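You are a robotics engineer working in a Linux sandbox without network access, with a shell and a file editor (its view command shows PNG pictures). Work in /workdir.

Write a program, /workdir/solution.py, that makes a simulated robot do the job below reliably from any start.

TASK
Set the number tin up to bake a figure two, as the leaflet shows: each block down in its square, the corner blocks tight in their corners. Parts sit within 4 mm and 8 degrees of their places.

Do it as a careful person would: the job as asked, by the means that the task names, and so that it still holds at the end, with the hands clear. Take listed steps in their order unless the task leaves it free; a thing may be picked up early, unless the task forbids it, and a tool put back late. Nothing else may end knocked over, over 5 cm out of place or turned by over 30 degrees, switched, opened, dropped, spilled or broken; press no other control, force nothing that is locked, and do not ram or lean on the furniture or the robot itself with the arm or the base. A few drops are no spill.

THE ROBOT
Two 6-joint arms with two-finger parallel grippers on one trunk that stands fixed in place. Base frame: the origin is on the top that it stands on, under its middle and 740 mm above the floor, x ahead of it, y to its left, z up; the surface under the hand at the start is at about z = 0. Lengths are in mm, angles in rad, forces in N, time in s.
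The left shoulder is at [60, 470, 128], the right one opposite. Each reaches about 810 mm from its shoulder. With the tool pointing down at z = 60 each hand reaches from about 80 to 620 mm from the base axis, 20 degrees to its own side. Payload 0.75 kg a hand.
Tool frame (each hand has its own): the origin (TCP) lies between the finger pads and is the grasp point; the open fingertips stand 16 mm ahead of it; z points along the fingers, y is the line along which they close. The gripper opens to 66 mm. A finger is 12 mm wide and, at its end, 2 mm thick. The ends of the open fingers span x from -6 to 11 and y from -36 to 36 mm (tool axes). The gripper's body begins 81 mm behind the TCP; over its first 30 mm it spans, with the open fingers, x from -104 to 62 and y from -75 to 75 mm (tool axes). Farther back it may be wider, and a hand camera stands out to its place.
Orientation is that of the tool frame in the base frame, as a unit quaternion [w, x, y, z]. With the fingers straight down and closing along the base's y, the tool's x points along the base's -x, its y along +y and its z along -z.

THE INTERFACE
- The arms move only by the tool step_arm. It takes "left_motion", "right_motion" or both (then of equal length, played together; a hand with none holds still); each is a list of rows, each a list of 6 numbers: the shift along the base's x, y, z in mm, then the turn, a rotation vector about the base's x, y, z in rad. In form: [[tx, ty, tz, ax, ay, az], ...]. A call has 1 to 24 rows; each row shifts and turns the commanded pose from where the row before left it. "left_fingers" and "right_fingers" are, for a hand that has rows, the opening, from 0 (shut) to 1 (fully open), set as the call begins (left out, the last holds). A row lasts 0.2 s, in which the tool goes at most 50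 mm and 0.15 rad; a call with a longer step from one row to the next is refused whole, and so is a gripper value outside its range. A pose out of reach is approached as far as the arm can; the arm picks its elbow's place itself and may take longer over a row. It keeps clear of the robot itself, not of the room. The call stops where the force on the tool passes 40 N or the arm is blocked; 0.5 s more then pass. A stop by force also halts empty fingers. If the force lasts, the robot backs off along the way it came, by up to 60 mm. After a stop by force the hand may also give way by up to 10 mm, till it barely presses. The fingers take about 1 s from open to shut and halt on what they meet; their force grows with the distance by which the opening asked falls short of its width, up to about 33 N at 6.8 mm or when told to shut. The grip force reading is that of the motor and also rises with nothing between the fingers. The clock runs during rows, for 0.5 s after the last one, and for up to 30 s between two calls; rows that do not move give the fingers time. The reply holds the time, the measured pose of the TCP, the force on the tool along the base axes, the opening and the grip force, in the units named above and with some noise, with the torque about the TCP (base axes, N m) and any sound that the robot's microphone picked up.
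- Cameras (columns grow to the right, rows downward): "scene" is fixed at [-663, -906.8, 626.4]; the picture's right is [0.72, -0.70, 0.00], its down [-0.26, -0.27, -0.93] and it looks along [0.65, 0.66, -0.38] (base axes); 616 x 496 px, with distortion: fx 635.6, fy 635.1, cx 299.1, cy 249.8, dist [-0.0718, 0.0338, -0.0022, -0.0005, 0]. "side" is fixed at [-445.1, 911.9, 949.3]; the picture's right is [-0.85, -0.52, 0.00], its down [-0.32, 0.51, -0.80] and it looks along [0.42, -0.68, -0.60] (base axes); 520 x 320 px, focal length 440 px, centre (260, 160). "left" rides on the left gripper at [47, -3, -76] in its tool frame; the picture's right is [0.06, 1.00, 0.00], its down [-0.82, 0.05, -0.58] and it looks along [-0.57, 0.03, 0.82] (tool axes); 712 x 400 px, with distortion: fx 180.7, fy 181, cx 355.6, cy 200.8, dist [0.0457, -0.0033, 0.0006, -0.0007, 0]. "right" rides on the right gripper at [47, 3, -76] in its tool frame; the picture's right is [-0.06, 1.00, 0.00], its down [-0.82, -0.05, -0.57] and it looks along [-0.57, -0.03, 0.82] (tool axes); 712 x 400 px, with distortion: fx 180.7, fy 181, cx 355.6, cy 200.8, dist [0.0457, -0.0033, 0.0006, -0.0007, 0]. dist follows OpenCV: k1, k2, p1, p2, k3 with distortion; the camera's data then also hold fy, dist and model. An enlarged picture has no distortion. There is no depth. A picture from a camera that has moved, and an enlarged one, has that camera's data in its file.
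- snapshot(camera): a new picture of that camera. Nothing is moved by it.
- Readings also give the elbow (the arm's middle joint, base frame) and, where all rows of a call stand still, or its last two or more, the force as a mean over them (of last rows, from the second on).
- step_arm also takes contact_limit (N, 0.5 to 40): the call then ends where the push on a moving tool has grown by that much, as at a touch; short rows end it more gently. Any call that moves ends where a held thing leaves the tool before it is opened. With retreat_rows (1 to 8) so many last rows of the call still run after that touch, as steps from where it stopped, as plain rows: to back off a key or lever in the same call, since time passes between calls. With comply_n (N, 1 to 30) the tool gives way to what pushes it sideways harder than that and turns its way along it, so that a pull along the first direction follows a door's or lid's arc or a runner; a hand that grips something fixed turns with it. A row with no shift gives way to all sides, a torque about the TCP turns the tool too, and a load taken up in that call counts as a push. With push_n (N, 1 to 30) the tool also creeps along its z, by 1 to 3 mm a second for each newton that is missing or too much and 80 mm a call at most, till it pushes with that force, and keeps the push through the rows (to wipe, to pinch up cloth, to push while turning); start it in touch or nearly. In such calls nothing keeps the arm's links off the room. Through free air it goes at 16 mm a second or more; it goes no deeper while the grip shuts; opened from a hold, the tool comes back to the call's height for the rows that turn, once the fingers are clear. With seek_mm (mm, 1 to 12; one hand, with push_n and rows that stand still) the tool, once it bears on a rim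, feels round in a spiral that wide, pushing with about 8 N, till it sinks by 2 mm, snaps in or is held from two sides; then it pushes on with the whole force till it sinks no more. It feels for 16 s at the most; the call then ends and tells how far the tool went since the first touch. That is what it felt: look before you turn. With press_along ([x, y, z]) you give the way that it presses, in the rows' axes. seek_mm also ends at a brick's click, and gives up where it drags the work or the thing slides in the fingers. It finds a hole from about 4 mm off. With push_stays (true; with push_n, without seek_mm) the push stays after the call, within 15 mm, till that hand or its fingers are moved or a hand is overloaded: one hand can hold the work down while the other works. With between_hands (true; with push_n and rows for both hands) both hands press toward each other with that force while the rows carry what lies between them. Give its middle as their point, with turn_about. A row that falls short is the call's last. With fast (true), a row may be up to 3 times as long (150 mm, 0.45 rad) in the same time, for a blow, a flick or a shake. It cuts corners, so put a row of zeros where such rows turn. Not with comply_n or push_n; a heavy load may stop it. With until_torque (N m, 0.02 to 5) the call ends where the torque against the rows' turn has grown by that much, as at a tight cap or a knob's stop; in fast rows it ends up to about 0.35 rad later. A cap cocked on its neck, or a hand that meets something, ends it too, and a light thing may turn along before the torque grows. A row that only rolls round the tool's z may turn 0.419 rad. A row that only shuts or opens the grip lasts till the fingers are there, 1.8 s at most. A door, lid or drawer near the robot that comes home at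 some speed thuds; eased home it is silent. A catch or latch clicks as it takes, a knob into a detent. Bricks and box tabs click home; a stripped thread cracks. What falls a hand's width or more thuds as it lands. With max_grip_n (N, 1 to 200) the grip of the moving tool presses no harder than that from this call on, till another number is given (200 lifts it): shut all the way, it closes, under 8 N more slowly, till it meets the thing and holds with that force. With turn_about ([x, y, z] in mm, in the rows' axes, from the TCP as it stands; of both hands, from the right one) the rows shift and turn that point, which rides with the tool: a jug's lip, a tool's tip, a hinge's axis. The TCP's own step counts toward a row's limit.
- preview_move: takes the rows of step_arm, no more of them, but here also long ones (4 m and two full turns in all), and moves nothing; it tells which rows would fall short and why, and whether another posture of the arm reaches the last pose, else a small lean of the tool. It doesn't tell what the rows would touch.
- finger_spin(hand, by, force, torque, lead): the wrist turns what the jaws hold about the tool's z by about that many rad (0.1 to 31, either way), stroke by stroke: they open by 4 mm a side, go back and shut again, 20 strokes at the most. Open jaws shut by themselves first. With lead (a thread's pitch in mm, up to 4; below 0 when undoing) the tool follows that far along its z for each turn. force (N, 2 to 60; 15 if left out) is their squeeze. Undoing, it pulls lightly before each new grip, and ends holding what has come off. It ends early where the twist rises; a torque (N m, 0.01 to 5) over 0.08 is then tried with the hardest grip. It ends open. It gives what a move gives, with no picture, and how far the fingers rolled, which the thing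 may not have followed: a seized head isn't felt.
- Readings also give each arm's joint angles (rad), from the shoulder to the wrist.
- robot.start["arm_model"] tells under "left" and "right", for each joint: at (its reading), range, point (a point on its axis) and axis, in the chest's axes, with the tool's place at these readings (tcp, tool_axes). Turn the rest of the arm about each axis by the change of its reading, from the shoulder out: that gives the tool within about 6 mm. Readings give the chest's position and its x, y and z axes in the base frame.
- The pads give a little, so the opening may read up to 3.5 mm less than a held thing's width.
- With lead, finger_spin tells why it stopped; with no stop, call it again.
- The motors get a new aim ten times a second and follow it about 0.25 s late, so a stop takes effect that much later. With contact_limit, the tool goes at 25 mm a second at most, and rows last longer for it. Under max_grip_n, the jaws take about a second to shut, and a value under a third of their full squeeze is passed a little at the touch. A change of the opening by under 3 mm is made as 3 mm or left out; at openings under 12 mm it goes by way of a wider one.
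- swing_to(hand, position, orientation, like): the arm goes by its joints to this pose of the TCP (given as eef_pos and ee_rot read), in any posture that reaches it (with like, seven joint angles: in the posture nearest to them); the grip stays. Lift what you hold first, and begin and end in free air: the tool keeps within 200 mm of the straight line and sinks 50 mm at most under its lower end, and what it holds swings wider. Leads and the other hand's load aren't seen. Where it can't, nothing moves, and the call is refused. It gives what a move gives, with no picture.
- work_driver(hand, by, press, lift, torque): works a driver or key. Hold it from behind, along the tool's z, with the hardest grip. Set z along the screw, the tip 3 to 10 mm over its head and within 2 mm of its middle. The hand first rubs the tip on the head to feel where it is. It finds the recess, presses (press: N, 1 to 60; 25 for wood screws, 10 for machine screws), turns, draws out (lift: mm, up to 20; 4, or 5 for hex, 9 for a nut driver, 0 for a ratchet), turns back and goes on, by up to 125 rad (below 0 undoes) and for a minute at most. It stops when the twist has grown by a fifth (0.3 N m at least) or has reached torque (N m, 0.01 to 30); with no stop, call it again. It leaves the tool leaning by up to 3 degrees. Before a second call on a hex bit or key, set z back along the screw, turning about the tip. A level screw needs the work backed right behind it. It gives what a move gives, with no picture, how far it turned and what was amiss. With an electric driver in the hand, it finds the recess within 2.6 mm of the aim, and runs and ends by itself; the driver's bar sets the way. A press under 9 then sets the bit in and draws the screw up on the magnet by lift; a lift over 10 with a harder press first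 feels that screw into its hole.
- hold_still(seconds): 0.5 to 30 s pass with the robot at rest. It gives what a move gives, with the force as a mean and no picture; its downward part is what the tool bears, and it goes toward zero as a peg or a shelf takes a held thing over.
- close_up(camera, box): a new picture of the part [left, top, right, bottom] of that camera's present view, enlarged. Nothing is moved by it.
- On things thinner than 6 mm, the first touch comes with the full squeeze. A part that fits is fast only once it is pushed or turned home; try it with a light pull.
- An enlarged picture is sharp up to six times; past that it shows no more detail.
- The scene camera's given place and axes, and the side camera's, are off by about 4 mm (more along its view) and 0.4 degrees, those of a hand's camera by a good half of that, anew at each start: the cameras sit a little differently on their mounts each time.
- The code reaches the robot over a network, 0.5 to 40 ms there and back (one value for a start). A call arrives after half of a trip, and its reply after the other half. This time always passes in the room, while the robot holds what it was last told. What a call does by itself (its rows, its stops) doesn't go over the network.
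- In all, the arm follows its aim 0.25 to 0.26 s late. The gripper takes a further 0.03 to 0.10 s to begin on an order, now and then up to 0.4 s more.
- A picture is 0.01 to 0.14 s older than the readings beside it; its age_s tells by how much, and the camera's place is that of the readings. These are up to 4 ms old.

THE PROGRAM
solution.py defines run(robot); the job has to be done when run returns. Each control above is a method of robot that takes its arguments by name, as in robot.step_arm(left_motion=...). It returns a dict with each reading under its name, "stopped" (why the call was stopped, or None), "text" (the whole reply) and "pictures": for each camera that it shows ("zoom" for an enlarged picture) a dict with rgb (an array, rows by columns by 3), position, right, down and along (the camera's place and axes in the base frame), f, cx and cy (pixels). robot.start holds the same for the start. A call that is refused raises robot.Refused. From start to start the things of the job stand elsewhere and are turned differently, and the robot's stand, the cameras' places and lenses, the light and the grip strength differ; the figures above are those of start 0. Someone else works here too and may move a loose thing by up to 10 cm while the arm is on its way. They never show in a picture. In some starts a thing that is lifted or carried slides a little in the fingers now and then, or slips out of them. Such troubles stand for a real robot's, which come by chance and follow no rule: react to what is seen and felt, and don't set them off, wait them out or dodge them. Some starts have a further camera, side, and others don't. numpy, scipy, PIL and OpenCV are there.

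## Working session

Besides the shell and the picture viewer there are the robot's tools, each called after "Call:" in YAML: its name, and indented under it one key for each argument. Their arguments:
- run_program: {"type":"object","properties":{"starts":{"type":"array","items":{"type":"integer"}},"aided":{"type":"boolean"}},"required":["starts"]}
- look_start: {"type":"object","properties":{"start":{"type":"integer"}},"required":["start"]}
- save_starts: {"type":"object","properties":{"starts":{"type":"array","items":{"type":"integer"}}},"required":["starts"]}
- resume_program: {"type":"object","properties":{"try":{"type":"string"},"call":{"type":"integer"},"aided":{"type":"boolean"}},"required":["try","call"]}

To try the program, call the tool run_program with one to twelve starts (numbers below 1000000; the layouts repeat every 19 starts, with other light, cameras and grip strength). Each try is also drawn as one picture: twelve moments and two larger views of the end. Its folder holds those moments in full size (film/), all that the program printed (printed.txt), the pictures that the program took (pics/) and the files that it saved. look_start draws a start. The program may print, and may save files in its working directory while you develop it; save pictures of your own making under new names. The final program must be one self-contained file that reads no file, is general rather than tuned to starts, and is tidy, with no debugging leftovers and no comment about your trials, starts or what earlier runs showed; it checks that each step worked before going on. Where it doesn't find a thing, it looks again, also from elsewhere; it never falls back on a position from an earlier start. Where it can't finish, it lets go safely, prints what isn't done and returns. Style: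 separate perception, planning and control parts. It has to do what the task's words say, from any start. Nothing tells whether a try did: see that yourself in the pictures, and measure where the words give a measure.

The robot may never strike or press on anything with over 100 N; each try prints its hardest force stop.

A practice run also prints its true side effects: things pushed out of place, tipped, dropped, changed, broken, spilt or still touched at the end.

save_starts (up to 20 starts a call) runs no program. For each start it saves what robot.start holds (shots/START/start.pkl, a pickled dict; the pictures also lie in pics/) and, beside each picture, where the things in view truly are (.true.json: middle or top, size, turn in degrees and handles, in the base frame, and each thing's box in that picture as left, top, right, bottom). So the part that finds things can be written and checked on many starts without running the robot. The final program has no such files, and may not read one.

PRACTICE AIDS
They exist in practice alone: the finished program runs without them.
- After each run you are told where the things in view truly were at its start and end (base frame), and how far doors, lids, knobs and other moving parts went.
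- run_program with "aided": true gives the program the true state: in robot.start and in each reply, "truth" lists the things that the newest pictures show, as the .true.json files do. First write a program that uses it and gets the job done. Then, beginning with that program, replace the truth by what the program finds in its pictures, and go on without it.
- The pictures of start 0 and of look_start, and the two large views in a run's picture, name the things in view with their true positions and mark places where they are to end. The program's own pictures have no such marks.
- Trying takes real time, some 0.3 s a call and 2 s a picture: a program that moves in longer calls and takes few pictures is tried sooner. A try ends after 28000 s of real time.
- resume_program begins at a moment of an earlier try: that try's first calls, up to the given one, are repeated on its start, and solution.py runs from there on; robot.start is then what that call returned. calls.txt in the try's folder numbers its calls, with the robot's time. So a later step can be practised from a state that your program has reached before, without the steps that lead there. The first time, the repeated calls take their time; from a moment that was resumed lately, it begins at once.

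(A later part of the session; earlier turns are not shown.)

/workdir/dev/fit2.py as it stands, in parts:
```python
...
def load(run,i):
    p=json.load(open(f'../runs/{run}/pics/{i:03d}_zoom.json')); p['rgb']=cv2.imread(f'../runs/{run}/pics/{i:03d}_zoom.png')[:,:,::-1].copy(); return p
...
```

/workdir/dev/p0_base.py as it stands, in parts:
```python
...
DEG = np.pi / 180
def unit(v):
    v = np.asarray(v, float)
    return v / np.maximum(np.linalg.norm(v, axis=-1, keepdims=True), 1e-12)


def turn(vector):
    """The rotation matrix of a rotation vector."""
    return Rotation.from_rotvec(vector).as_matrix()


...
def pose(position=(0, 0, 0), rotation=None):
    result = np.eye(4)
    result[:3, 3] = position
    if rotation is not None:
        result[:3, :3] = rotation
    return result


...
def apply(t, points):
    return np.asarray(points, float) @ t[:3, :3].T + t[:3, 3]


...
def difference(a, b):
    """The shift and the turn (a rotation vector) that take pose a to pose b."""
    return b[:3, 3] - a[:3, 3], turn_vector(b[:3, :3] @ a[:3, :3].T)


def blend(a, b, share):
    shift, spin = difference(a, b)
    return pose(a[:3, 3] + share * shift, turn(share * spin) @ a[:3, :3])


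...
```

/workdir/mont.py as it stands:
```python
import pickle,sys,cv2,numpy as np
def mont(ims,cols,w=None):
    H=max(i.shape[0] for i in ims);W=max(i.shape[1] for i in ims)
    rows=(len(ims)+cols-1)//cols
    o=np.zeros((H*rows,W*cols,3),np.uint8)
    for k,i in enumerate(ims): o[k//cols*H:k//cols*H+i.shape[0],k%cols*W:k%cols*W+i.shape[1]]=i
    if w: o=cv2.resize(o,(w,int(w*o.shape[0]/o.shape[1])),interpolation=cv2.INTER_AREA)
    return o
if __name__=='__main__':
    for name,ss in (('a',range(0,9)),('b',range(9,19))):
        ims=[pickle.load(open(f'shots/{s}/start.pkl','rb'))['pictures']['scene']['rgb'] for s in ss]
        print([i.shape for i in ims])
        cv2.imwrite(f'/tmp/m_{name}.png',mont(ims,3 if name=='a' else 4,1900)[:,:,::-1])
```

```bash
cd /workdir/dev; cat > x_ctl.py <<'E'
import pickle, time
np.set_printoptions(precision=2,suppress=True,linewidth=200)
DOWN=np.diag([-1.,1,-1])
JO=[0,1,3,4,5,6]
def rotq(q): return Rotation.from_quat([q[1],q[2],q[3],q[0]]).as_matrix()
class K:
    def __init__(s,start,h):
        m=start['arm_model'][h]; J=JO
        s.at=np.array(m['at'])[J]; s.pt=np.array(m['point'])[J]+start['chest position']; s.ax=unit(np.array(m['axis'])[J])
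        R=np.array(m['tool_axes']).T; u,_,vt=np.linalg.svd(R); s.tool=pose(np.array(m['tcp'])+start['chest position'],u@vt)
    def fk(s,q):
        T=np.eye(4); P=[];A=[]
        for a,p,dq in zip(s.ax,s.pt,q-s.at):
            P.append(apply(T,p));A.append(T[:3,:3]@a); R=turn(a*dq); T=T@pose(p-R@p,R)
        T=T@s.tool; P=np.array(P);A=np.array(A)
        return T,np.vstack([np.cross(A,T[:3,3]-P).T,A.T]),P
    def ik(s,T,q):
        for i in range(6):
            C,J,_=s.fk(q); q=q+np.linalg.solve(J,np.concatenate(difference(C,T)))
        return q
class Arm:
    def __init__(s,robot,st,h):
        s.robot,s.st,s.h=robot,st,h; s.k=K(robot.start,h); s.play=np.zeros(6); s.band=np.array([3,9,9,3,4,4])*1e-3
        s.W=np.eye(3); s.d=np.zeros(3); s.cmd=s.read(); s.log=[]
    def read(s): r=s.st['r']; return pose(r[s.h+'_eef_pos'],rotq(r[s.h+'_ee_rot']))
    def q(s): return s.k.ik(s.read(),np.array(s.st['r'][s.h+'_joint angles'])[JO])
    def go(s,T,step=25,rest=2,say=True,**kw):
        T=pose(T[:3,3]-s.d,s.W.T@T[:3,:3])
        A=s.read(); d,w=difference(A,T); n=int(max(1,np.ceil(np.linalg.norm(d)/step),np.ceil(np.linalg.norm(w)/.12)))
        q0=q=s.q(); lag=s.play.copy(); C=s.k.fk(q+lag)[0]; rows=[]
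        for i in range(1,n+1):
            q1=s.k.ik(blend(A,T,i/n),q); lag=np.where(abs(q1-q)*n>np.array([.5,.7,.7,2,1.5,3])*1e-3,np.sign(q1-q)*s.band,lag); q=q1
            C1=s.k.fk(q+lag)[0]; rows.append(np.concatenate(difference(C,C1)).tolist()); C=C1
        rows+=[[0]*6]*rest
        for i in range(0,len(rows),24): s.st['r']=r=s.robot.step_arm(**{s.h+'_motion':rows[i:i+24]},**kw)
        for x in rows: s.cmd=pose(s.cmd[:3,3]+x[:3],turn(x[3:])@s.cmd[:3,:3])
        qe=s.q(); dq=qe-q0; s.play=np.clip(q+lag-qe,-s.band,s.band); s.play=np.where((abs(dq)>2e-3)&(np.sign(dq)==np.sign(lag)),lag,s.play)
        e,ew=difference(T,s.read())
        if say: print(s.h,'d',d,'err',e,ew/DEG,'dq',dq*1000,'lag',(s.k.ik(s.cmd,qe)-qe)*1000,'F',r[s.h+'_contact_force'],r['stopped'] or '')
        s.log.append((rows,{k:v for k,v in r.items() if k!='pictures'}))
        return r
    def grip(s,w,**kw):
        s.st['r']=r=s.robot.step_arm(**{s.h+'_motion':[[0]*6]*3,s.h+'_fingers':w/66},**kw); print('grip',w,r[s.h+'_gripper_width'],r[s.h+'_gripper_force'],r[s.h+'_eef_pos'],r['time_s']); return r
E
cat > x1.py <<'E'
def run(robot):
    st={'r':robot.start}; log=[]
    L,R=Arm(robot,st,'left'),Arm(robot,st,'right')
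    def shot(cam,box=None,h='left'):
        r=robot.close_up(camera=cam,box=box) if box else robot.snapshot(camera=cam)
        log.append((cam,{k:v for k,v in st['r'].items() if k!='pictures'},r['pictures']['zoom' if box else cam],r.get('truth')))
    L.W=turn(np.array([2.2,-1,-.5])*DEG); L.d=np.array([3.,2,-2])
    P=lambda x,y,z,a=0,t=0:pose((x,y,z),turn(Z*a*DEG)@DOWN@turn(Y*t*DEG))
    R.go(P(200,-330,250))
    L.go(P(330,95,150))
    rng=np.random.default_rng(0)
    for i in range(8):
        T=P(*(np.array([330,95,150])+rng.normal(size=3)*[3,3,3]))
        for k in range(3): L.go(T)
        print()
    for z in range(140,70,-10): L.go(P(330,95,z))
    L.go(P(250,300,200))
    for w in (66,45,30,15,0):
        L.grip(w); shot('left'); 
    shot('left',[256,110,456,222])
    L.go(P(280,150,160,0));  shot('scene',[150,130,330,280])
    L.go(P(280,150,160,-45));  shot('scene',[150,130,330,280])
    L.grip(66); L.go(P(280,150,160,45));  shot('scene',[150,130,330,280])
    L.grip(36)
    L.go(P(313,314,130,-30)); L.go(P(313,314,100,-30)); shot('left',[178,0,534,200])
    L.go(P(313,314,74,-30),step=8); L.go(P(313,314,74,-30)); shot('left',[178,0,534,200])
    L.grip(0); shot('left',[178,0,534,200])
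    L.go(P(313,314,160,-30)); shot('left',[178,0,534,200])
    L.go(P(380,149,150,-14)); L.go(P(380,149,125,-14)); shot('left'); shot('left',[150,0,562,232])
    L.go(P(330,95,125,-14,-25)); shot('left')
    L.go(P(330,95,125,-14)); shot('left')
    for z in range(115,75,-10): L.go(P(330,95,z,-14))
    for z in range(78,56,-3): L.go(P(330,95,z,-14),step=3)
    shot('left'); shot('left',[150,0,562,232])
    print(L.go(P(330,95,90,-14))['text'])
    print(L.go(P(330,95,50,-14),step=2,contact_limit=6)['text'])
    for i in range(2): print(robot.step_arm(left_motion=[[0]*6]*3)['text'])
    st['r']=robot.step_arm(left_motion=[[0,0,10,0,0,0]]*2);print(st['r']['text'])
    L.go(P(330,95,69,-14),step=3);L.grip(36); L.go(P(330,95,130,-14)); shot('left',[150,0,562,232])
    pickle.dump((robot.start,log,L.log),open('log.pkl','wb'))
E
cat p0_base.py x_ctl.py x1.py > ../solution.py
```

```text
(no output)
```

Call:
run_program:
  starts: [4]
  aided: true

```text
start 4: the program ran to its end; ended at 110 s after 94 calls; force stops 0; side effects: none; picture: runs/007_start4/film.png
truly, at the start (base frame, mm): number tin middle [330.0, 95.0, 25.0], turned -88.0 degrees; square tin block middle [313.0, 314.0, 41.0], turned 166.0 degrees; square tin block middle [311.0, 238.0, 41.0], turned 88.0 degrees; square tin block middle [444.0, 394.0, 38.0], turned -103.0 degrees; square tin block middle [386.0, 271.0, 41.0], turned -176.0 degrees; corner tin block middle [304.0, -49.0, 41.0], turned 88.0 degrees; corner tin block middle [258.0, -233.0, 41.0], turned 130.0 degrees; corner tin block middle [412.0, -107.0, 41.0], turned -59.0 degrees; corner tin block middle [417.0, -233.0, 41.0], turned -98.0 degrees; corner block board middle [330.0, -155.0, 4.0], turned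 -90.0 degrees; square block board middle [330.0, 305.0, 4.0], turned -90.0 degrees; number tin leaflet middle [595.0, 109.0, 133.0], turned -91.0 degrees
truly, at the end (base frame, mm): number tin middle [330.0, 95.0, 25.0], turned -88.0 degrees; square tin block middle [359.0, 370.0, 41.0], turned 166.0 degrees; square tin block middle [311.0, 238.0, 41.0], turned 88.0 degrees; square tin block middle [444.0, 394.0, 38.0], turned -103.0 degrees; square tin block middle [386.0, 271.0, 41.0], turned -176.0 degrees; corner tin block middle [304.0, -49.0, 41.0], turned 88.0 degrees; corner tin block middle [258.0, -233.0, 41.0], turned 130.0 degrees; corner tin block middle [412.0, -107.0, 41.0], turned -59.0 degrees; corner tin block middle [417.0, -233.0, 41.0], turned -98.0 degrees; square block board middle [330.0, 305.0, 4.0], turned -90.0 degrees; number tin leaflet middle [595.0, 109.0, 133.0], turned -91.0 degrees; corner block board middle [330.0, -155.0, 4.0], turned -90.0 degrees
.001, -0.001, 1.0, 0.005]
right_contact_force: [0.1, 0.3, -1.2]
right_mean force: [-0.39, 0.16, -0.07]
right_torque: [0.02, 0.02, 0.0]
right_gripper_width: 66.0
right_gripper_force: 0.0
right_joint angles: [0.784, -0.545, 0.0, 1.979, 0.007, 1.698, 0.782]
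right_elbow: [-14.1, -544.2, 415.0]
left joints allow a turn about the tool's z of: [3.665, -2.269]
chest position: [0.0, 0.1, 128.1]
chest axes: [[1.0, 0.0, 0.0], [0.0, 1.0, 0.0], [0.0, 0.0, 1.0]]
time_s: 104.3
left_eef_pos: [327.5, 94.9, 54.9]
left_ee_rot: [-0.004, 0.116, 0.993, -0.021]
left_contact_force: [0.3, -0.5, 2.6]
left_mean force: [0.67, -0.77, 2.34]
left_torque: [0.13, 0.06, -0.06]
left_gripper_width: 0.0
left_gripper_force: 26.6
left_joint angles: [0.935, 0.436, 0.0, 1.548, 0.04, 1.133, 0.686]
left_elbow: [167.0, 325.0, 375.0]
right_eef_pos: [196.6, -331.9, 256.4]
right_ee_rot: [0.001, -0.001, 1.0, 0.005]
right_contact_force: [0.5, 1.2, 0.0]
right_mean force: [-0.05, 0.11, -0.14]
right_torque: [-0.02, 0.02, -0.01]
right_gripper_width: 66.0
right_gripper_force: 0.0
right_joint angles: [0.784, -0.545, 0.0, 1.979, 0.007, 1.698, 0.782]
right_elbow: [-14.1, -544.2, 415.0]
left joints allow a turn about the tool's z of: [3.665, -2.269]
chest position: [0.0, 0.1, 128.1]
chest axes: [[1.0, 0.0, 0.0], [0.0, 1.0, 0.0], [0.0, 0.0, 1.0]]
time_s: 105.2
left_eef_pos: [324.9, 98.4, 60.0]
left_ee_rot: [-0.015, 0.117, 0.993, -0.01]
left_contact_force: [-0.4, 0.1, -3.5]
left_torque: [-0.13, -0.12, -0.03]
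left_gripper_width: 0.0
left_gripper_force: 25.4
left_joint angles: [0.935, 0.435, 0.0, 1.531, 0.04, 1.183, 0.686]
left_elbow: [167.0, 325.0, 375.0]
right_eef_pos: [196.6, -331.9, 256.4]
right_ee_rot: [0.001, -0.001, 1.0, 0.005]
right_contact_force: [0.0, 0.2, -0.5]
right_torque: [-0.01, 0.01, -0.01]
right_gripper_width: 66.0
right_gripper_force: 0.1
right_joint angles: [0.784, -0.545, 0.0, 1.979, 0.007, 1.698, 0.782]
right_elbow: [-14.1, -544.2, 415.0]
left joints allow a turn about the tool's z of: [3.665, -2.269]
chest position: [0.0, 0.1, 128.1]
chest axes: [[1.0, 0.0, 0.0], [0.0, 1.0, 0.0], [0.0, 0.0, 1.0]]
left d [ 2.1 -5.4 11. ] err [ 1.8 -6.1 11.8] [-1.33 -0.58 -0.39] dq [  4.99 -22.55 -43.52   7.01  14.92  -4.15] lag [  3.26   9.58   8.73   0.02 -44.99  -2.16] F [1.3, -1.5, -2.1] 
grip 36 36.0 0.0 [328.7, 86.0, 83.5] 108.7
left d [-1.7  7.  48.5] err [ 2.2 -0.3 -2.6] [-0.   -0.14  0.4 ] dq [ -4.83 -42.63 -91.51 -13.06 156.82  18.8 ] lag [ -0.19  -3.66  22.15  -7.29 -43.32   1.74] F [-0.2, -0.3, -3.7]
```

```bash
cd /workdir; grep -v -e '^right_' -e '^chest' -e elbow -e 'joints allow' -e 'torque' -e 'ee_rot' -e 'joint angles' runs/007_start4/printed.txt | cut -c1-230 | tr -s ' '
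```

```text
right d [-146.9 -264.8 33.7] err [-1.6 0.1 6.7] [ 0.57 -0.23 0.23] dq [ -168.03 -1078.71 1151.29 5.83 -98.42 -167.2 ] lag [ -4.79 -1.62 26.6 -1.28 -11.08 -2.35] F [2.3, 2.1, 1.1] 
left d [ 10.5 -64.2 -130.3] err [-1.9 3.1 -3.2] [0.25 0.27 0.41] dq [ 53.52 156.34 220.2 38.39 -403.98 69.75] lag [ 4.24 16.38 -12.71 1.88 4.18 -1.45] F [0.5, -0.9, 3.1] 
left d [ 2.28 -3.5 5.12] err [-0.18 -1.7 0.78] [-0.09 0.03 -0.16] dq [ 2.85 11.74 -37.77 0.21 18.9 -6.31] lag [ 2.29 13.44 -23.54 0.6 8.93 -8.69] F [-3.4, 5.9, -1.4] 
left d [ 0.18 1.7 -0.78] err [-0.58 0.2 -2.52] [ 0.13 0.26 -0.28] dq [-2.13 -0.92 12.45 0.98 -5.81 -4.59] lag [-3.43 -7.3 -9.68 -1.74 3.08 -3.21] F [3.1, -5.6, 0.6] 
left d [ 0.58 -0.2 2.52] err [ 1.32 -0.7 2.08] [ 0.02 -0.2 0.08] dq [ 0.15 0.09 -15.63 -5.45 9.06 7.28] lag [ -3.28 -9.57 -17.01 -1.05 4.43 2.93] F [-0.2, 0.8, -2.4] 

left d [-1.39 -0.51 -2.92] err [-0.41 -0.39 -0.18] [-0.09 0.04 0.42] dq [ 2.43 0.51 9.7 4.38 -9.67 7.52] lag [ 1.93 8.43 0.13 3.63 -1.58 -4.76] F [1.6, -2.1, 2.4] 
left d [0.41 0.39 0.18] err [-0.61 -0.09 0.12] [-0.09 0.14 -0.04] dq [-0.78 -0.47 -0.26 1.73 2.09 -8.94] lag [ -3.99 9.56 -19.24 0.72 6.44 -11.58] F [-4.1, 5.8, -2.4] 
left d [ 0.61 0.09 -0.12] err [1.09 0.71 1.02] [-0.09 0.14 -0.16] dq [-4.02 0.94 -4.48 0.08 3.73 -5.89] lag [ 0.14 9.54 -15.87 -5.36 2.66 -4.52] F [-4.1, 4.4, -3.1] 

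left d [ 2.51 3.74 -4.21] err [-0.01 -0.24 -3.69] [ 0.25 -0.2 -0.27] dq [ -5.28 -0.21 26.65 -8.22 -24.96 -7.08] lag [ -2.57 -12.1 -4.43 0.06 3.44 -2.82] F [3.2, -5.2, 1.3] 
left d [0.01 0.24 3.69] err [ 0.49 -0.14 -0.09] [ 0.25 -0.08 -0.04] dq [ -1.69 -0.16 -11.85 1.55 13.18 2.51] lag [ -3.53 -14.96 -18.06 9.88 7.28 -3.44] F [0.1, -0.8, -2.5] 
left d [-0.49 0.14 0.09] err [-1.31 0.06 -0.89] [ 0.02 0.26 -0.05] dq [-0.25 -3.74 8.63 7.31 -4.48 -1.45] lag [ -4.26 -14.91 -3.28 6.44 -0.59 -2.92] F [5.0, -7.0, 1.6] 

left d [-6.4 -4.77 3.12] err [-0.9 -0.63 1.18] [0.03 0.15 0.3 ] dq [ 20.57 -2.71 -10.31 -2.13 10.89 27.34] lag [ 0.17 -15.05 -16.98 -1.68 1.52 -2.36] F [-0.2, 0.6, -2.0] 
left d [ 0.9 0.63 -1.18] err [ 0.7 1.47 -0.92] [-0.09 -0.09 -0.27] dq [ -4.66 -4.47 13.91 -1.85 -13.02 -14.84] lag [ -2.88 -11.54 -7.64 -1.35 0.62 -2.54] F [4.6, -7.0, 2.4] 
left d [-0.7 -1.47 0.92] err [-0.4 -0.03 1.08] [-0.2 -0.19 0.31] dq [ 4.14 -0.97 -5.2 -0.71 3.04 14.41] lag [ 2.06 11.32 -29.56 -0.76 12.74 -0.88] F [-2.8, 4.2, -2.5] 

left d [-2.78 1.24 -4.94] err [ 0.18 0.46 -1.76] [0.25 0.15 0.07] dq [ 2.33 0.07 22.3 0.36 -12.37 -2.36] lag [ 2.7 -10.53 -11.51 -0.27 3.48 -1.55] F [5.3, -6.2, 0.8] 
left d [-0.18 -0.46 1.76] err [ 0.08 0.66 -1.46] [0.25 0.15 0.07] dq [-0.08 -0.93 0.41 -0. 0.52 -0.06] lag [ 3.46 -12.97 -12.58 0.21 1.92 -2.09] F [1.9, -2.4, -2.0] 
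left d [-0.08 -0.66 1.46] err [ 0.78 -1.14 2.34] [-0.21 -0.2 -0.15] dq [ 1.15 -2.25 -9.22 -0.28 1.5 -2.57] lag [ 3.06 -12.67 -21.93 0.96 -1.17 -0.07] F [-0.5, -1.0, -2.3] 

left d [4. 0.17 0.45] err [-0.8 0.03 2.75] [-0.55 -0.55 -0.14] dq [-5.36 -1.35 -8.56 -1.28 1.73 -4.97] lag [ -4.86 17.41 -31.6 3.25 17.8 -7.76] F [-3.8, 5.0, -1.9] 
left d [ 0.8 -0.03 -2.75] err [0.9 0.63 0.65] [ 0.13 0.37 -0.16] dq [ -6.4 16.29 -18.11 6.08 21.17 -6.77] lag [ -0.73 13.5 -23.54 0.53 7.63 -0.59] F [-3.4, 5.7, -1.6] 
left d [-0.9 -0.63 -0.65] err [ 0.1 -0.87 -2.55] [ 0.26 -0.19 0.3 ] dq [ 7.4 1.01 9.02 -9.5 -14.68 16.24] lag [ 1.98 -9.46 -6.17 -0.07 3.93 -1.79] F [4.1, -4.6, 0.6] 

left d [3.33 5.63 3.11] err [-0.73 0.47 -2.41] [ 0.25 0.25 -0.39] dq [-15.31 -8.89 11.43 6.89 2.93 -28.28] lag [ -4.22 -12.08 -10.23 5.01 12.34 -2.78] F [4.5, -5.8, -1.3] 
left d [ 0.73 -0.47 2.41] err [ 0.57 -1.03 1.69] [-0.32 0.04 0.3 ] dq [-1.46 -2.39 -9.91 2.64 1.7 10.45] lag [ -2.86 -11.82 -22.84 1.08 10.88 1.68] F [0.4, 0.4, -2.9] 
left d [-0.57 1.03 -1.69] err [-0.83 1.87 -0.41] [ 0.37 0.03 -0.05] dq [ 1.75 -3.38 11.93 -7.15 1.14 -3.4 ] lag [ 1.31 -9.26 -10.17 -1.42 8.17 -6.8 ] F [4.0, -4.3, 0.2] 

left d [ 3.7 -7. 1.85] err [-1.8 -0.8 3.45] [-0.32 -0.2 -0.26] dq [ 5.07 15.71 -41.67 3.76 13.81 1.3 ] lag [ -2.09 16.66 -28.91 4.07 11.67 -5.84] F [-3.1, 5.6, -1.7] 
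left d [ 1.8 0.8 -3.45] err [ 1.4 -0.4 0.05] [ 0.14 0.03 -0.04] dq [-5.42 13.34 -9.43 -1.46 5.03 -1.23] lag [ -6.51 10.85 -19.77 5.02 6.01 -3.82] F [-5.1, 5.4, -2.2] 
left d [-1.4 0.4 -0.05] err [-0.2 1. -4.55] [0.25 0.38 0.06] dq [ -0.59 -1.84 18.34 3.73 -11.32 0.41] lag [ 1.5 -11.21 -10.67 2.29 3.47 -2.4 ] F [5.0, -6.5, 1.4] 

left d [-3.9 1. -6.5] err [ 1.1 0.6 -0.2] [0.02 0.15 0.07] dq [ 3.2 -11.08 39.77 -0.71 -34.38 2.04] lag [ 4.99 -13.84 -7.33 -5.71 0.83 3.76] F [5.2, -6.2, 1.3] 
left d [-1.1 -0.6 -9.8] err [-0.5 0.3 0.2] [ 0.03 -0.43 0.08] dq [ 6.74 -0.78 33.57 -8.13 -38.92 6.95] lag [ 1.72 7.79 -12.46 0.73 6.54 -1.86] F [0.8, -0.9, 1.1] 
left d [ 0.5 -0.3 -10.2] err [-1.3 -1.8 4. ] [-0.32 0.03 -0.04] dq [ -0.26 8.38 8.29 10.41 -16.73 -5.01] lag [ -7.25 10.52 -3.37 3.15 -0.93 -11.51] F [-0.4, -0.6, 1.9] 
left d [ 1.3 1.8 -14. ] err [0.9 0.6 0.3] [ 0.02 -0.32 -0.15] dq [ -3.33 9.31 32.04 -8.15 -39.9 -4.92] lag [-6.9 12.08 -4.87 1.92 1.84 -9.71] F [0.6, -0.6, 3.2] 
left d [ -0.9 -0.6 -10.3] err [-1. 1. -2.] [ 0.13 0.37 -0.16] dq [ -0.89 12. 23.61 9.18 -26.78 -4.52] lag [-5.66 10.63 -9.62 3.8 2.13 -4.46] F [-2.1, 3.3, 0.4] 
left d [ 1. -1. -8.] err [0.8 0. 2.5] [ 0.03 -0.19 0.42] dq [ 1.18 6.45 8.77 -7.09 -23.01 12.53] lag [-0.84 12.4 -3.76 1.07 -3.67 -5.11] F [0.2, -0.7, 2.4] 
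left d [ -0.8 0. -12.5] err [-0.8 -0.1 0.3] [-0.21 0.02 -0.5 ] dq [ 0.43 9.73 27.32 6.61 -37.54 -19.07] lag [-1.28 15.21 -7.48 4.38 -0.26 -3.88] F [1.2, -0.7, 3.0] 
left d [-79.2 205.1 119.7] err [2.1 0.5 3.6] [-0.32 -0.31 0.08] dq [-234.57 -759.42 510.04 -0.7 253.02 -214.07] lag [-0.03 2.34 5.42 -0.94 -2.33 1.36] F [4.0, -3.0, 0.8] 
grip 66 66.0 0.1 [249.0, 298.6, 205.5] 45.2
grip 45 45.0 0.0 [249.0, 300.2, 206.3] 46.6
grip 30 30.0 0.1 [248.9, 300.3, 206.2] 47.9
grip 15 15.0 0.0 [248.8, 300.4, 206.1] 49.3
grip 0 0.0 25.2 [248.7, 300.4, 206.0] 50.7
left d [ 28.3 -152.4 -44. ] err [ 0.2 -1.3 -3.4] [ 0.14 -0.08 0.19] dq [ 261.01 465.61 -340.34 -5.29 -127.79 257.09] lag [ 1.18 19.07 -26.51 3.27 1.79 -1.32] F [-3.6, 5.4, -0.8] 
left d [-0.2 1.3 3.4] err [ 0.9 -1.3 2.6] [-0.53 1.12 -0.08] dq [ -13.66 -0.55 -18.97 23.83 23.41 -807.29] lag [ 6.48 -1.67 -14.52 -13.15 0.9 7.17] F [-0.7, -0.9, -1.7] 
grip 66 65.5 0.0 [277.8, 146.9, 165.9] 57.4
left d [-0.8 1.1 -3.9] err [-1. 0.8 -5.9] [ 1.8 -0.04 -0.08] dq [ 21.07 9.65 19.54 -39.39 -12.27 1598.83] lag [-4.48 11.99 -5.75 12.79 -2.48 -7.09] F [0.1, 0.1, 1.1] 
grip 36 35.5 0.0 [275.9, 148.9, 156.0] 62.7
left d [ 34.1 163.1 -24. ] err [-0.7 -0.4 4.3] [-0.4 1.72 0.26] dq [ -446. -264.11 384.19 47.39 -104.24 -1765.94] lag [ 9.78 1.21 1.29 -11.05 -12.35 7.04] F [4.2, -3.0, 0.5] 
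left d [ 0.7 0.4 -34.3] err [-0.3 -0.2 -0.6] [0.25 0.12 0.06] dq [ 14.77 35.11 87.3 -22.52 -141.57 12.72] lag [ 12.77 16.77 1.67 -15.13 -13.49 12. ] F [0.9, -0.3, 2.5] 
left d [ 0.3 0.2 -25.4] err [-0.8 0.7 0. ] [-0.04 -0.05 -0.3 ] dq [ -3.63 37.55 54.57 5.64 -96.62 -16.51] lag [ 7.64 20.31 -2.79 -9.88 -11.99 11.49] F [0.1, -0.9, 1.7] 
left d [ 0.8 -0.7 0. ] err [ 0.8 -1.9 0.8] [-0.51 -0.04 0.07] dq [ 0. 4.32 -7.8 8.38 -0.57 2.01] lag [ 14.21 19.87 -17.4 -18.81 -9.87 23.54] F [-3.4, 2.8, -0.3] 
grip 0 0.0 25.0 [311.5, 309.6, 77.2] 71.7
left d [-1.5 2.4 84.8] err [1.6 2.1 0.4] [ 0.24 -0.35 0.07] dq [ -5.48 -117.35 -182.42 -18.51 302.77 14.21] lag [ 10.86 1.18 -12.4 -12.79 -3.21 15.92] F [0.0, 0.6, -3.7] 
left d [ 65.4 -167.1 -10.4] err [-2.1 -1.8 -5.8] [ 0.18 0.4 -0.18] dq [ 251.01 519.11 -606.32 6.91 87.3 528.21] lag [ 4.95 16.96 -34.12 -7.98 18.41 6.88] F [-5.1, 5.2, -1.6] 
left d [ 2.1 1.8 -19.2] err [-0.3 1.2 0. ] [ 0.34 -0.2 -0.28] dq [ -3.43 5.77 56.11 -8.93 -67.16 -6.18] lag [ -2.44 17.92 -17.66 -7.38 9.15 1.61] F [-0.2, -0.9, 3.1] 
left d [-49.7 -55.2 0. ] err [-0.4 0.3 -1.7] [0.6 0.13 0.05] dq [ 301.37 -141.09 275.25 -398.84 -401.3 496.72] lag [-1.2 -7.61 -8.8 -3.61 -2.41 2.49] F [3.1, -5.9, -0.3] 
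left d [ 0.4 -0.3 1.7] err [3.1 0. 2.9] [-0.5 -0.43 0.3 ] dq [-146.47 167.63 -325.72 401.72 405.75 -332.02] lag [ -0.73 16.32 -29. 3.13 14.99 0.68] F [-3.1, 4.8, -1.4] 
left d [ -3.1 0. -12.9] err [-2.3 0.1 0.2] [-0.29 0.34 -0.06] dq [ 5.49 5.77 34.37 9.34 -29.1 -3.98] lag [ 4.71 20.97 -18.06 -4.96 9.89 3.1 ] F [-0.3, 0.5, 1.5] 
left d [ 2.3 -0.1 -10.2] err [ 1.3 1.4 -0.4] [ 0.22 -0.18 0.18] dq [ -2.49 13.67 14.59 -12.82 -26.49 3.69] lag [ 0.75 20.68 -19.03 -5.98 9.92 0.79] F [-0.4, -0.3, 2.4] 
left d [-1.3 -1.4 -9.6] err [-0.1 0. 0.4] [ 0.12 -0.05 0.06] dq [ 3.03 9.54 16.8 3.19 -26.46 -0.74] lag [ 5.61 20.1 -16.88 2.09 7.18 -1.82] F [0.9, -0.2, 2.8] 
left d [ 0.1 0. -10.4] err [-0.4 0. 0.7] [0.14 0.06 0.06] dq [ -0.11 10.16 17.63 1.88 -26.39 -1.66] lag [ -1.25 19.53 -13.69 2.72 2.05 -4.03] F [-0.5, -0.8, 2.0] 
left d [ 0.4 0. -7.7] err [-0.3 0. -0.3] [0.14 0.06 0.06] dq [ -0.18 8.92 13.76 0.32 -22.66 -1.12] lag [ -2.01 17.89 -12.21 3.34 -0.3 -6.08] F [1.7, 0.0, 1.9] 
left d [ 0.3 0. -2.7] err [-1.4 -0.4 -3.5] [-0.19 0.22 0.06] dq [ 0.04 4.25 15.27 6.31 -22.46 -3. ] lag [ -2.81 15.57 -21.05 -2.2 11.29 -5.5 ] F [0.1, -1.6, 1.5] 
left d [1.4 0.4 0.5] err [ 1.8 -0.7 3.7] [ 0.11 -0.17 -0.28] dq [ -1.57 2.1 -18.55 -9.27 16.79 -3.63] lag [ -2.04 15.25 -25.08 -4.21 5.75 -2.01] F [-3.4, 3.3, 0.5] 
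left d [-1.8 0.7 -6.7] err [-1.1 0.3 -1.6] [-0.09 0.09 0.17] dq [ 1.38 1.61 27.04 6.43 -28.95 5.97] lag [ 2.58 15.96 -14.24 -0.82 4.63 3.69] F [2.1, -0.8, 1.2] 
left d [ 1.1 -0.3 -1.4] err [ 0.9 -1.1 1.1] [-0.36 -0.22 0.18] dq [-0.99 3.26 -4.18 -1.69 -6.08 -0.46] lag [ -2.39 17.78 -31.24 -7.36 9.22 1.19] F [-3.8, 5.8, 0.1] 
left d [-0.9 1.1 -4.1] err [ 0.9 1.8 -0.3] [ 0.35 -0.08 0.06] dq [-1.47 5.22 6.88 -5.63 -0.58 -1.56] lag [ -0.54 17.38 -13.68 -2.21 5.95 -0.01] F [0.6, -1.4, 2.4] 
left d [-0.9 -1.8 -2.7] err [-1.5 0. -0.6] [0.26 0.17 0.17] dq [ 4.68 5.08 3.59 4.69 -7.55 4.59] lag [ 0.34 15.99 -13.53 4.33 1.96 -6.05] F [-0.2, 0.6, 1.8] 
left d [ 1.5 0. -2.4] err [ 0.4 -0.4 0.7] [-0.3 0.23 0.06] dq [ -5.8 2.27 2.68 7.78 -11.87 -11.17] lag [ -2.63 16.23 -11.63 -2.58 1.55 -5.81] F [0.0, -0.9, 2.7] 
left d [-0.4 0.4 32.3] err [ 1.3 -0.1 -4.2] [ 0.34 -0.19 -0.05] dq [ 3.5 -29.19 -52.64 -14.93 86.17 9.98] lag [ 2.77 -8.97 -31.44 -1.92 15.96 0.02] F [0.4, -1.0, -3.7] 
time_s: 97.0
left_eef_pos: [328.3, 92.9, 87.8]
left_contact_force: [0.4, -1.0, -3.7]
left_mean force: [0.54, 0.0, -3.26]
left_gripper_width: 0.0
left_gripper_force: 25.8
left d [ -1.3 0.1 -35.8] err [0.6 1.7 3.7] [-0.37 -0.34 0.07] dq [ -3.38 25.36 73.39 7.37 -110.03 -7.64] lag [ -0.35 19.24 -18.4 4.96 11.39 -6.39] F [0.0, -0.5, 2.3] 
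time_s: 102.0
left_eef_pos: [327.6, 94.7, 55.7]
left_contact_force: [0.0, -0.5, 2.3]
left_mean force: [0.93, -1.13, 2.03]
left_gripper_width: 0.0
left_gripper_force: 26.0
time_s: 103.2
left_eef_pos: [327.5, 94.8, 55.4]
left_contact_force: [0.5, -1.3, 2.8]
left_mean force: [0.44, -0.71, 2.14]
left_gripper_width: 0.0
left_gripper_force: 26.4
time_s: 104.3
left_eef_pos: [327.5, 94.9, 54.9]
left_contact_force: [0.3, -0.5, 2.6]
left_mean force: [0.67, -0.77, 2.34]
left_gripper_width: 0.0
left_gripper_force: 26.6
time_s: 105.2
left_eef_pos: [324.9, 98.4, 60.0]
left_contact_force: [-0.4, 0.1, -3.5]
left_gripper_width: 0.0
left_gripper_force: 25.4
left d [ 2.1 -5.4 11. ] err [ 1.8 -6.1 11.8] [-1.33 -0.58 -0.39] dq [ 4.99 -22.55 -43.52 7.01 14.92 -4.15] lag [ 3.26 9.58 8.73 0.02 -44.99 -2.16] F [1.3, -1.5, -2.1] 
grip 36 36.0 0.0 [328.7, 86.0, 83.5] 108.7
left d [-1.7 7. 48.5] err [ 2.2 -0.3 -2.6] [-0. -0.14 0.4 ] dq [ -4.83 -42.63 -91.51 -13.06 156.82 18.8 ] lag [ -0.19 -3.66 22.15 -7.29 -43.32 1.74] F [-0.2, -0.3, -3.7] 
```

```bash
cd /workdir/dev; python3 -c "
import cv2,pickle,sys
sys.path.insert(0,'..')
from mont import mont
s,log,_=pickle.load(open('../runs/007_start4/log.pkl','rb'))
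ims=[l[2]['rgb'][:,:,::-1] for l in log]
g=lambda i:(255*(ims[i]/255.)**.55).astype('uint8')
cv2.imwrite('/tmp/z.png',mont([g(i) for i in (0,2,3,5)],2))
cv2.imwrite('/tmp/z2.png',mont([g(i) for i in (6,7,8)],3))
"
cat > x2.py <<'E'
def run(robot):
    st={'r':robot.start}; log=[]
    L,R=Arm(robot,st,'left'),Arm(robot,st,'right')
    P=lambda x,y,z,a=0,t=0:pose((x,y,z),turn(Z*a*DEG)@DOWN@turn(Y*t*DEG))
    R.go(P(200,-330,250))
    L.go(P(330,95,130))
    qc=L.k.ik(L.cmd,L.q()); out=[]
    def step(dq,rest=1):
        nonlocal qc
        row=np.concatenate(difference(L.k.fk(qc)[0],L.k.fk(qc+dq)[0])).tolist(); qc=qc+dq
        st['r']=r=robot.step_arm(left_motion=[row]+[[0]*6]*rest)
        out.append((qc.copy(),L.q(),r['time_s'],r['left_contact_force'],r['left_torque'],r['left_joint angles'],L.read()))
    for j,a in ((0,2),(1,5),(2,5),(4,4),(3,4),(5,4)):
        e=np.eye(6)[j]*1e-3
        for s in [a]*9+[0]*2+[-a]*14+[0]*2+[8*a,0,0,-8*a,0,0,5*a,0]: step(e*s)
    pickle.dump(out,open('log.pkl','wb'))
E
cat p0_base.py x_ctl.py x2.py > ../solution.py
```

```text
(no output)
```

Call:
run_program:
  starts: [4]
  aided: true

```text
start 4: the program ran to its end; ended at 202 s after 212 calls; force stops 0; side effects: none; picture: runs/008_start4/film.png
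truly, at the start (base frame, mm): number tin middle [330.0, 95.0, 25.0], turned -88.0 degrees; square tin block middle [313.0, 314.0, 41.0], turned 166.0 degrees; square tin block middle [311.0, 238.0, 41.0], turned 88.0 degrees; square tin block middle [444.0, 394.0, 38.0], turned -103.0 degrees; square tin block middle [386.0, 271.0, 41.0], turned -176.0 degrees; corner tin block middle [304.0, -49.0, 41.0], turned 88.0 degrees; corner tin block middle [258.0, -233.0, 41.0], turned 130.0 degrees; corner tin block middle [412.0, -107.0, 41.0], turned -59.0 degrees; corner tin block middle [417.0, -233.0, 41.0], turned -98.0 degrees; corner block board middle [330.0, -155.0, 4.0], turned -90.0 degrees; square block board middle [330.0, 305.0, 4.0], turned -90.0 degrees; number tin leaflet middle [595.0, 109.0, 133.0], turned -91.0 degrees
truly, at the end (base frame, mm): number tin middle [330.0, 95.0, 25.0], turned -88.0 degrees; square tin block middle [313.0, 314.0, 41.0], turned 166.0 degrees; square tin block middle [311.0, 238.0, 41.0], turned 88.0 degrees; square tin block middle [444.0, 394.0, 38.0], turned -103.0 degrees; square tin block middle [386.0, 271.0, 41.0], turned -176.0 degrees; corner tin block middle [304.0, -49.0, 41.0], turned 88.0 degrees; corner tin block middle [258.0, -233.0, 41.0], turned 130.0 degrees; corner tin block middle [412.0, -107.0, 41.0], turned -59.0 degrees; corner tin block middle [417.0, -233.0, 41.0], turned -98.0 degrees; square block board middle [330.0, 305.0, 4.0], turned -90.0 degrees; number tin leaflet middle [595.0, 109.0, 133.0], turned -91.0 degrees; corner block board middle [330.0, -155.0, 4.0], turned -90.0 degrees
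right d [-146.9 -264.8   33.7] err [-1.9  0.   6.8] [ 0.46 -0.11  0.11] dq [ -167.29 -1077.73  1150.29     5.82   -95.59  -164.46] lag [ -5.53  -2.6   27.59  -1.27 -13.91  -5.09] F [2.1, 1.9, 0.7] 
left d [  13.5  -62.2 -152.3] err [-2.   3.8 -3.2] [0.23 0.23 0.  ] dq [  60.99  181.82  254.63    1.13 -443.71   66.56] lag [  4.82  18.07 -15.73  -0.91   6.07   6.01] F [0.7, -1.2, 3.1]
```

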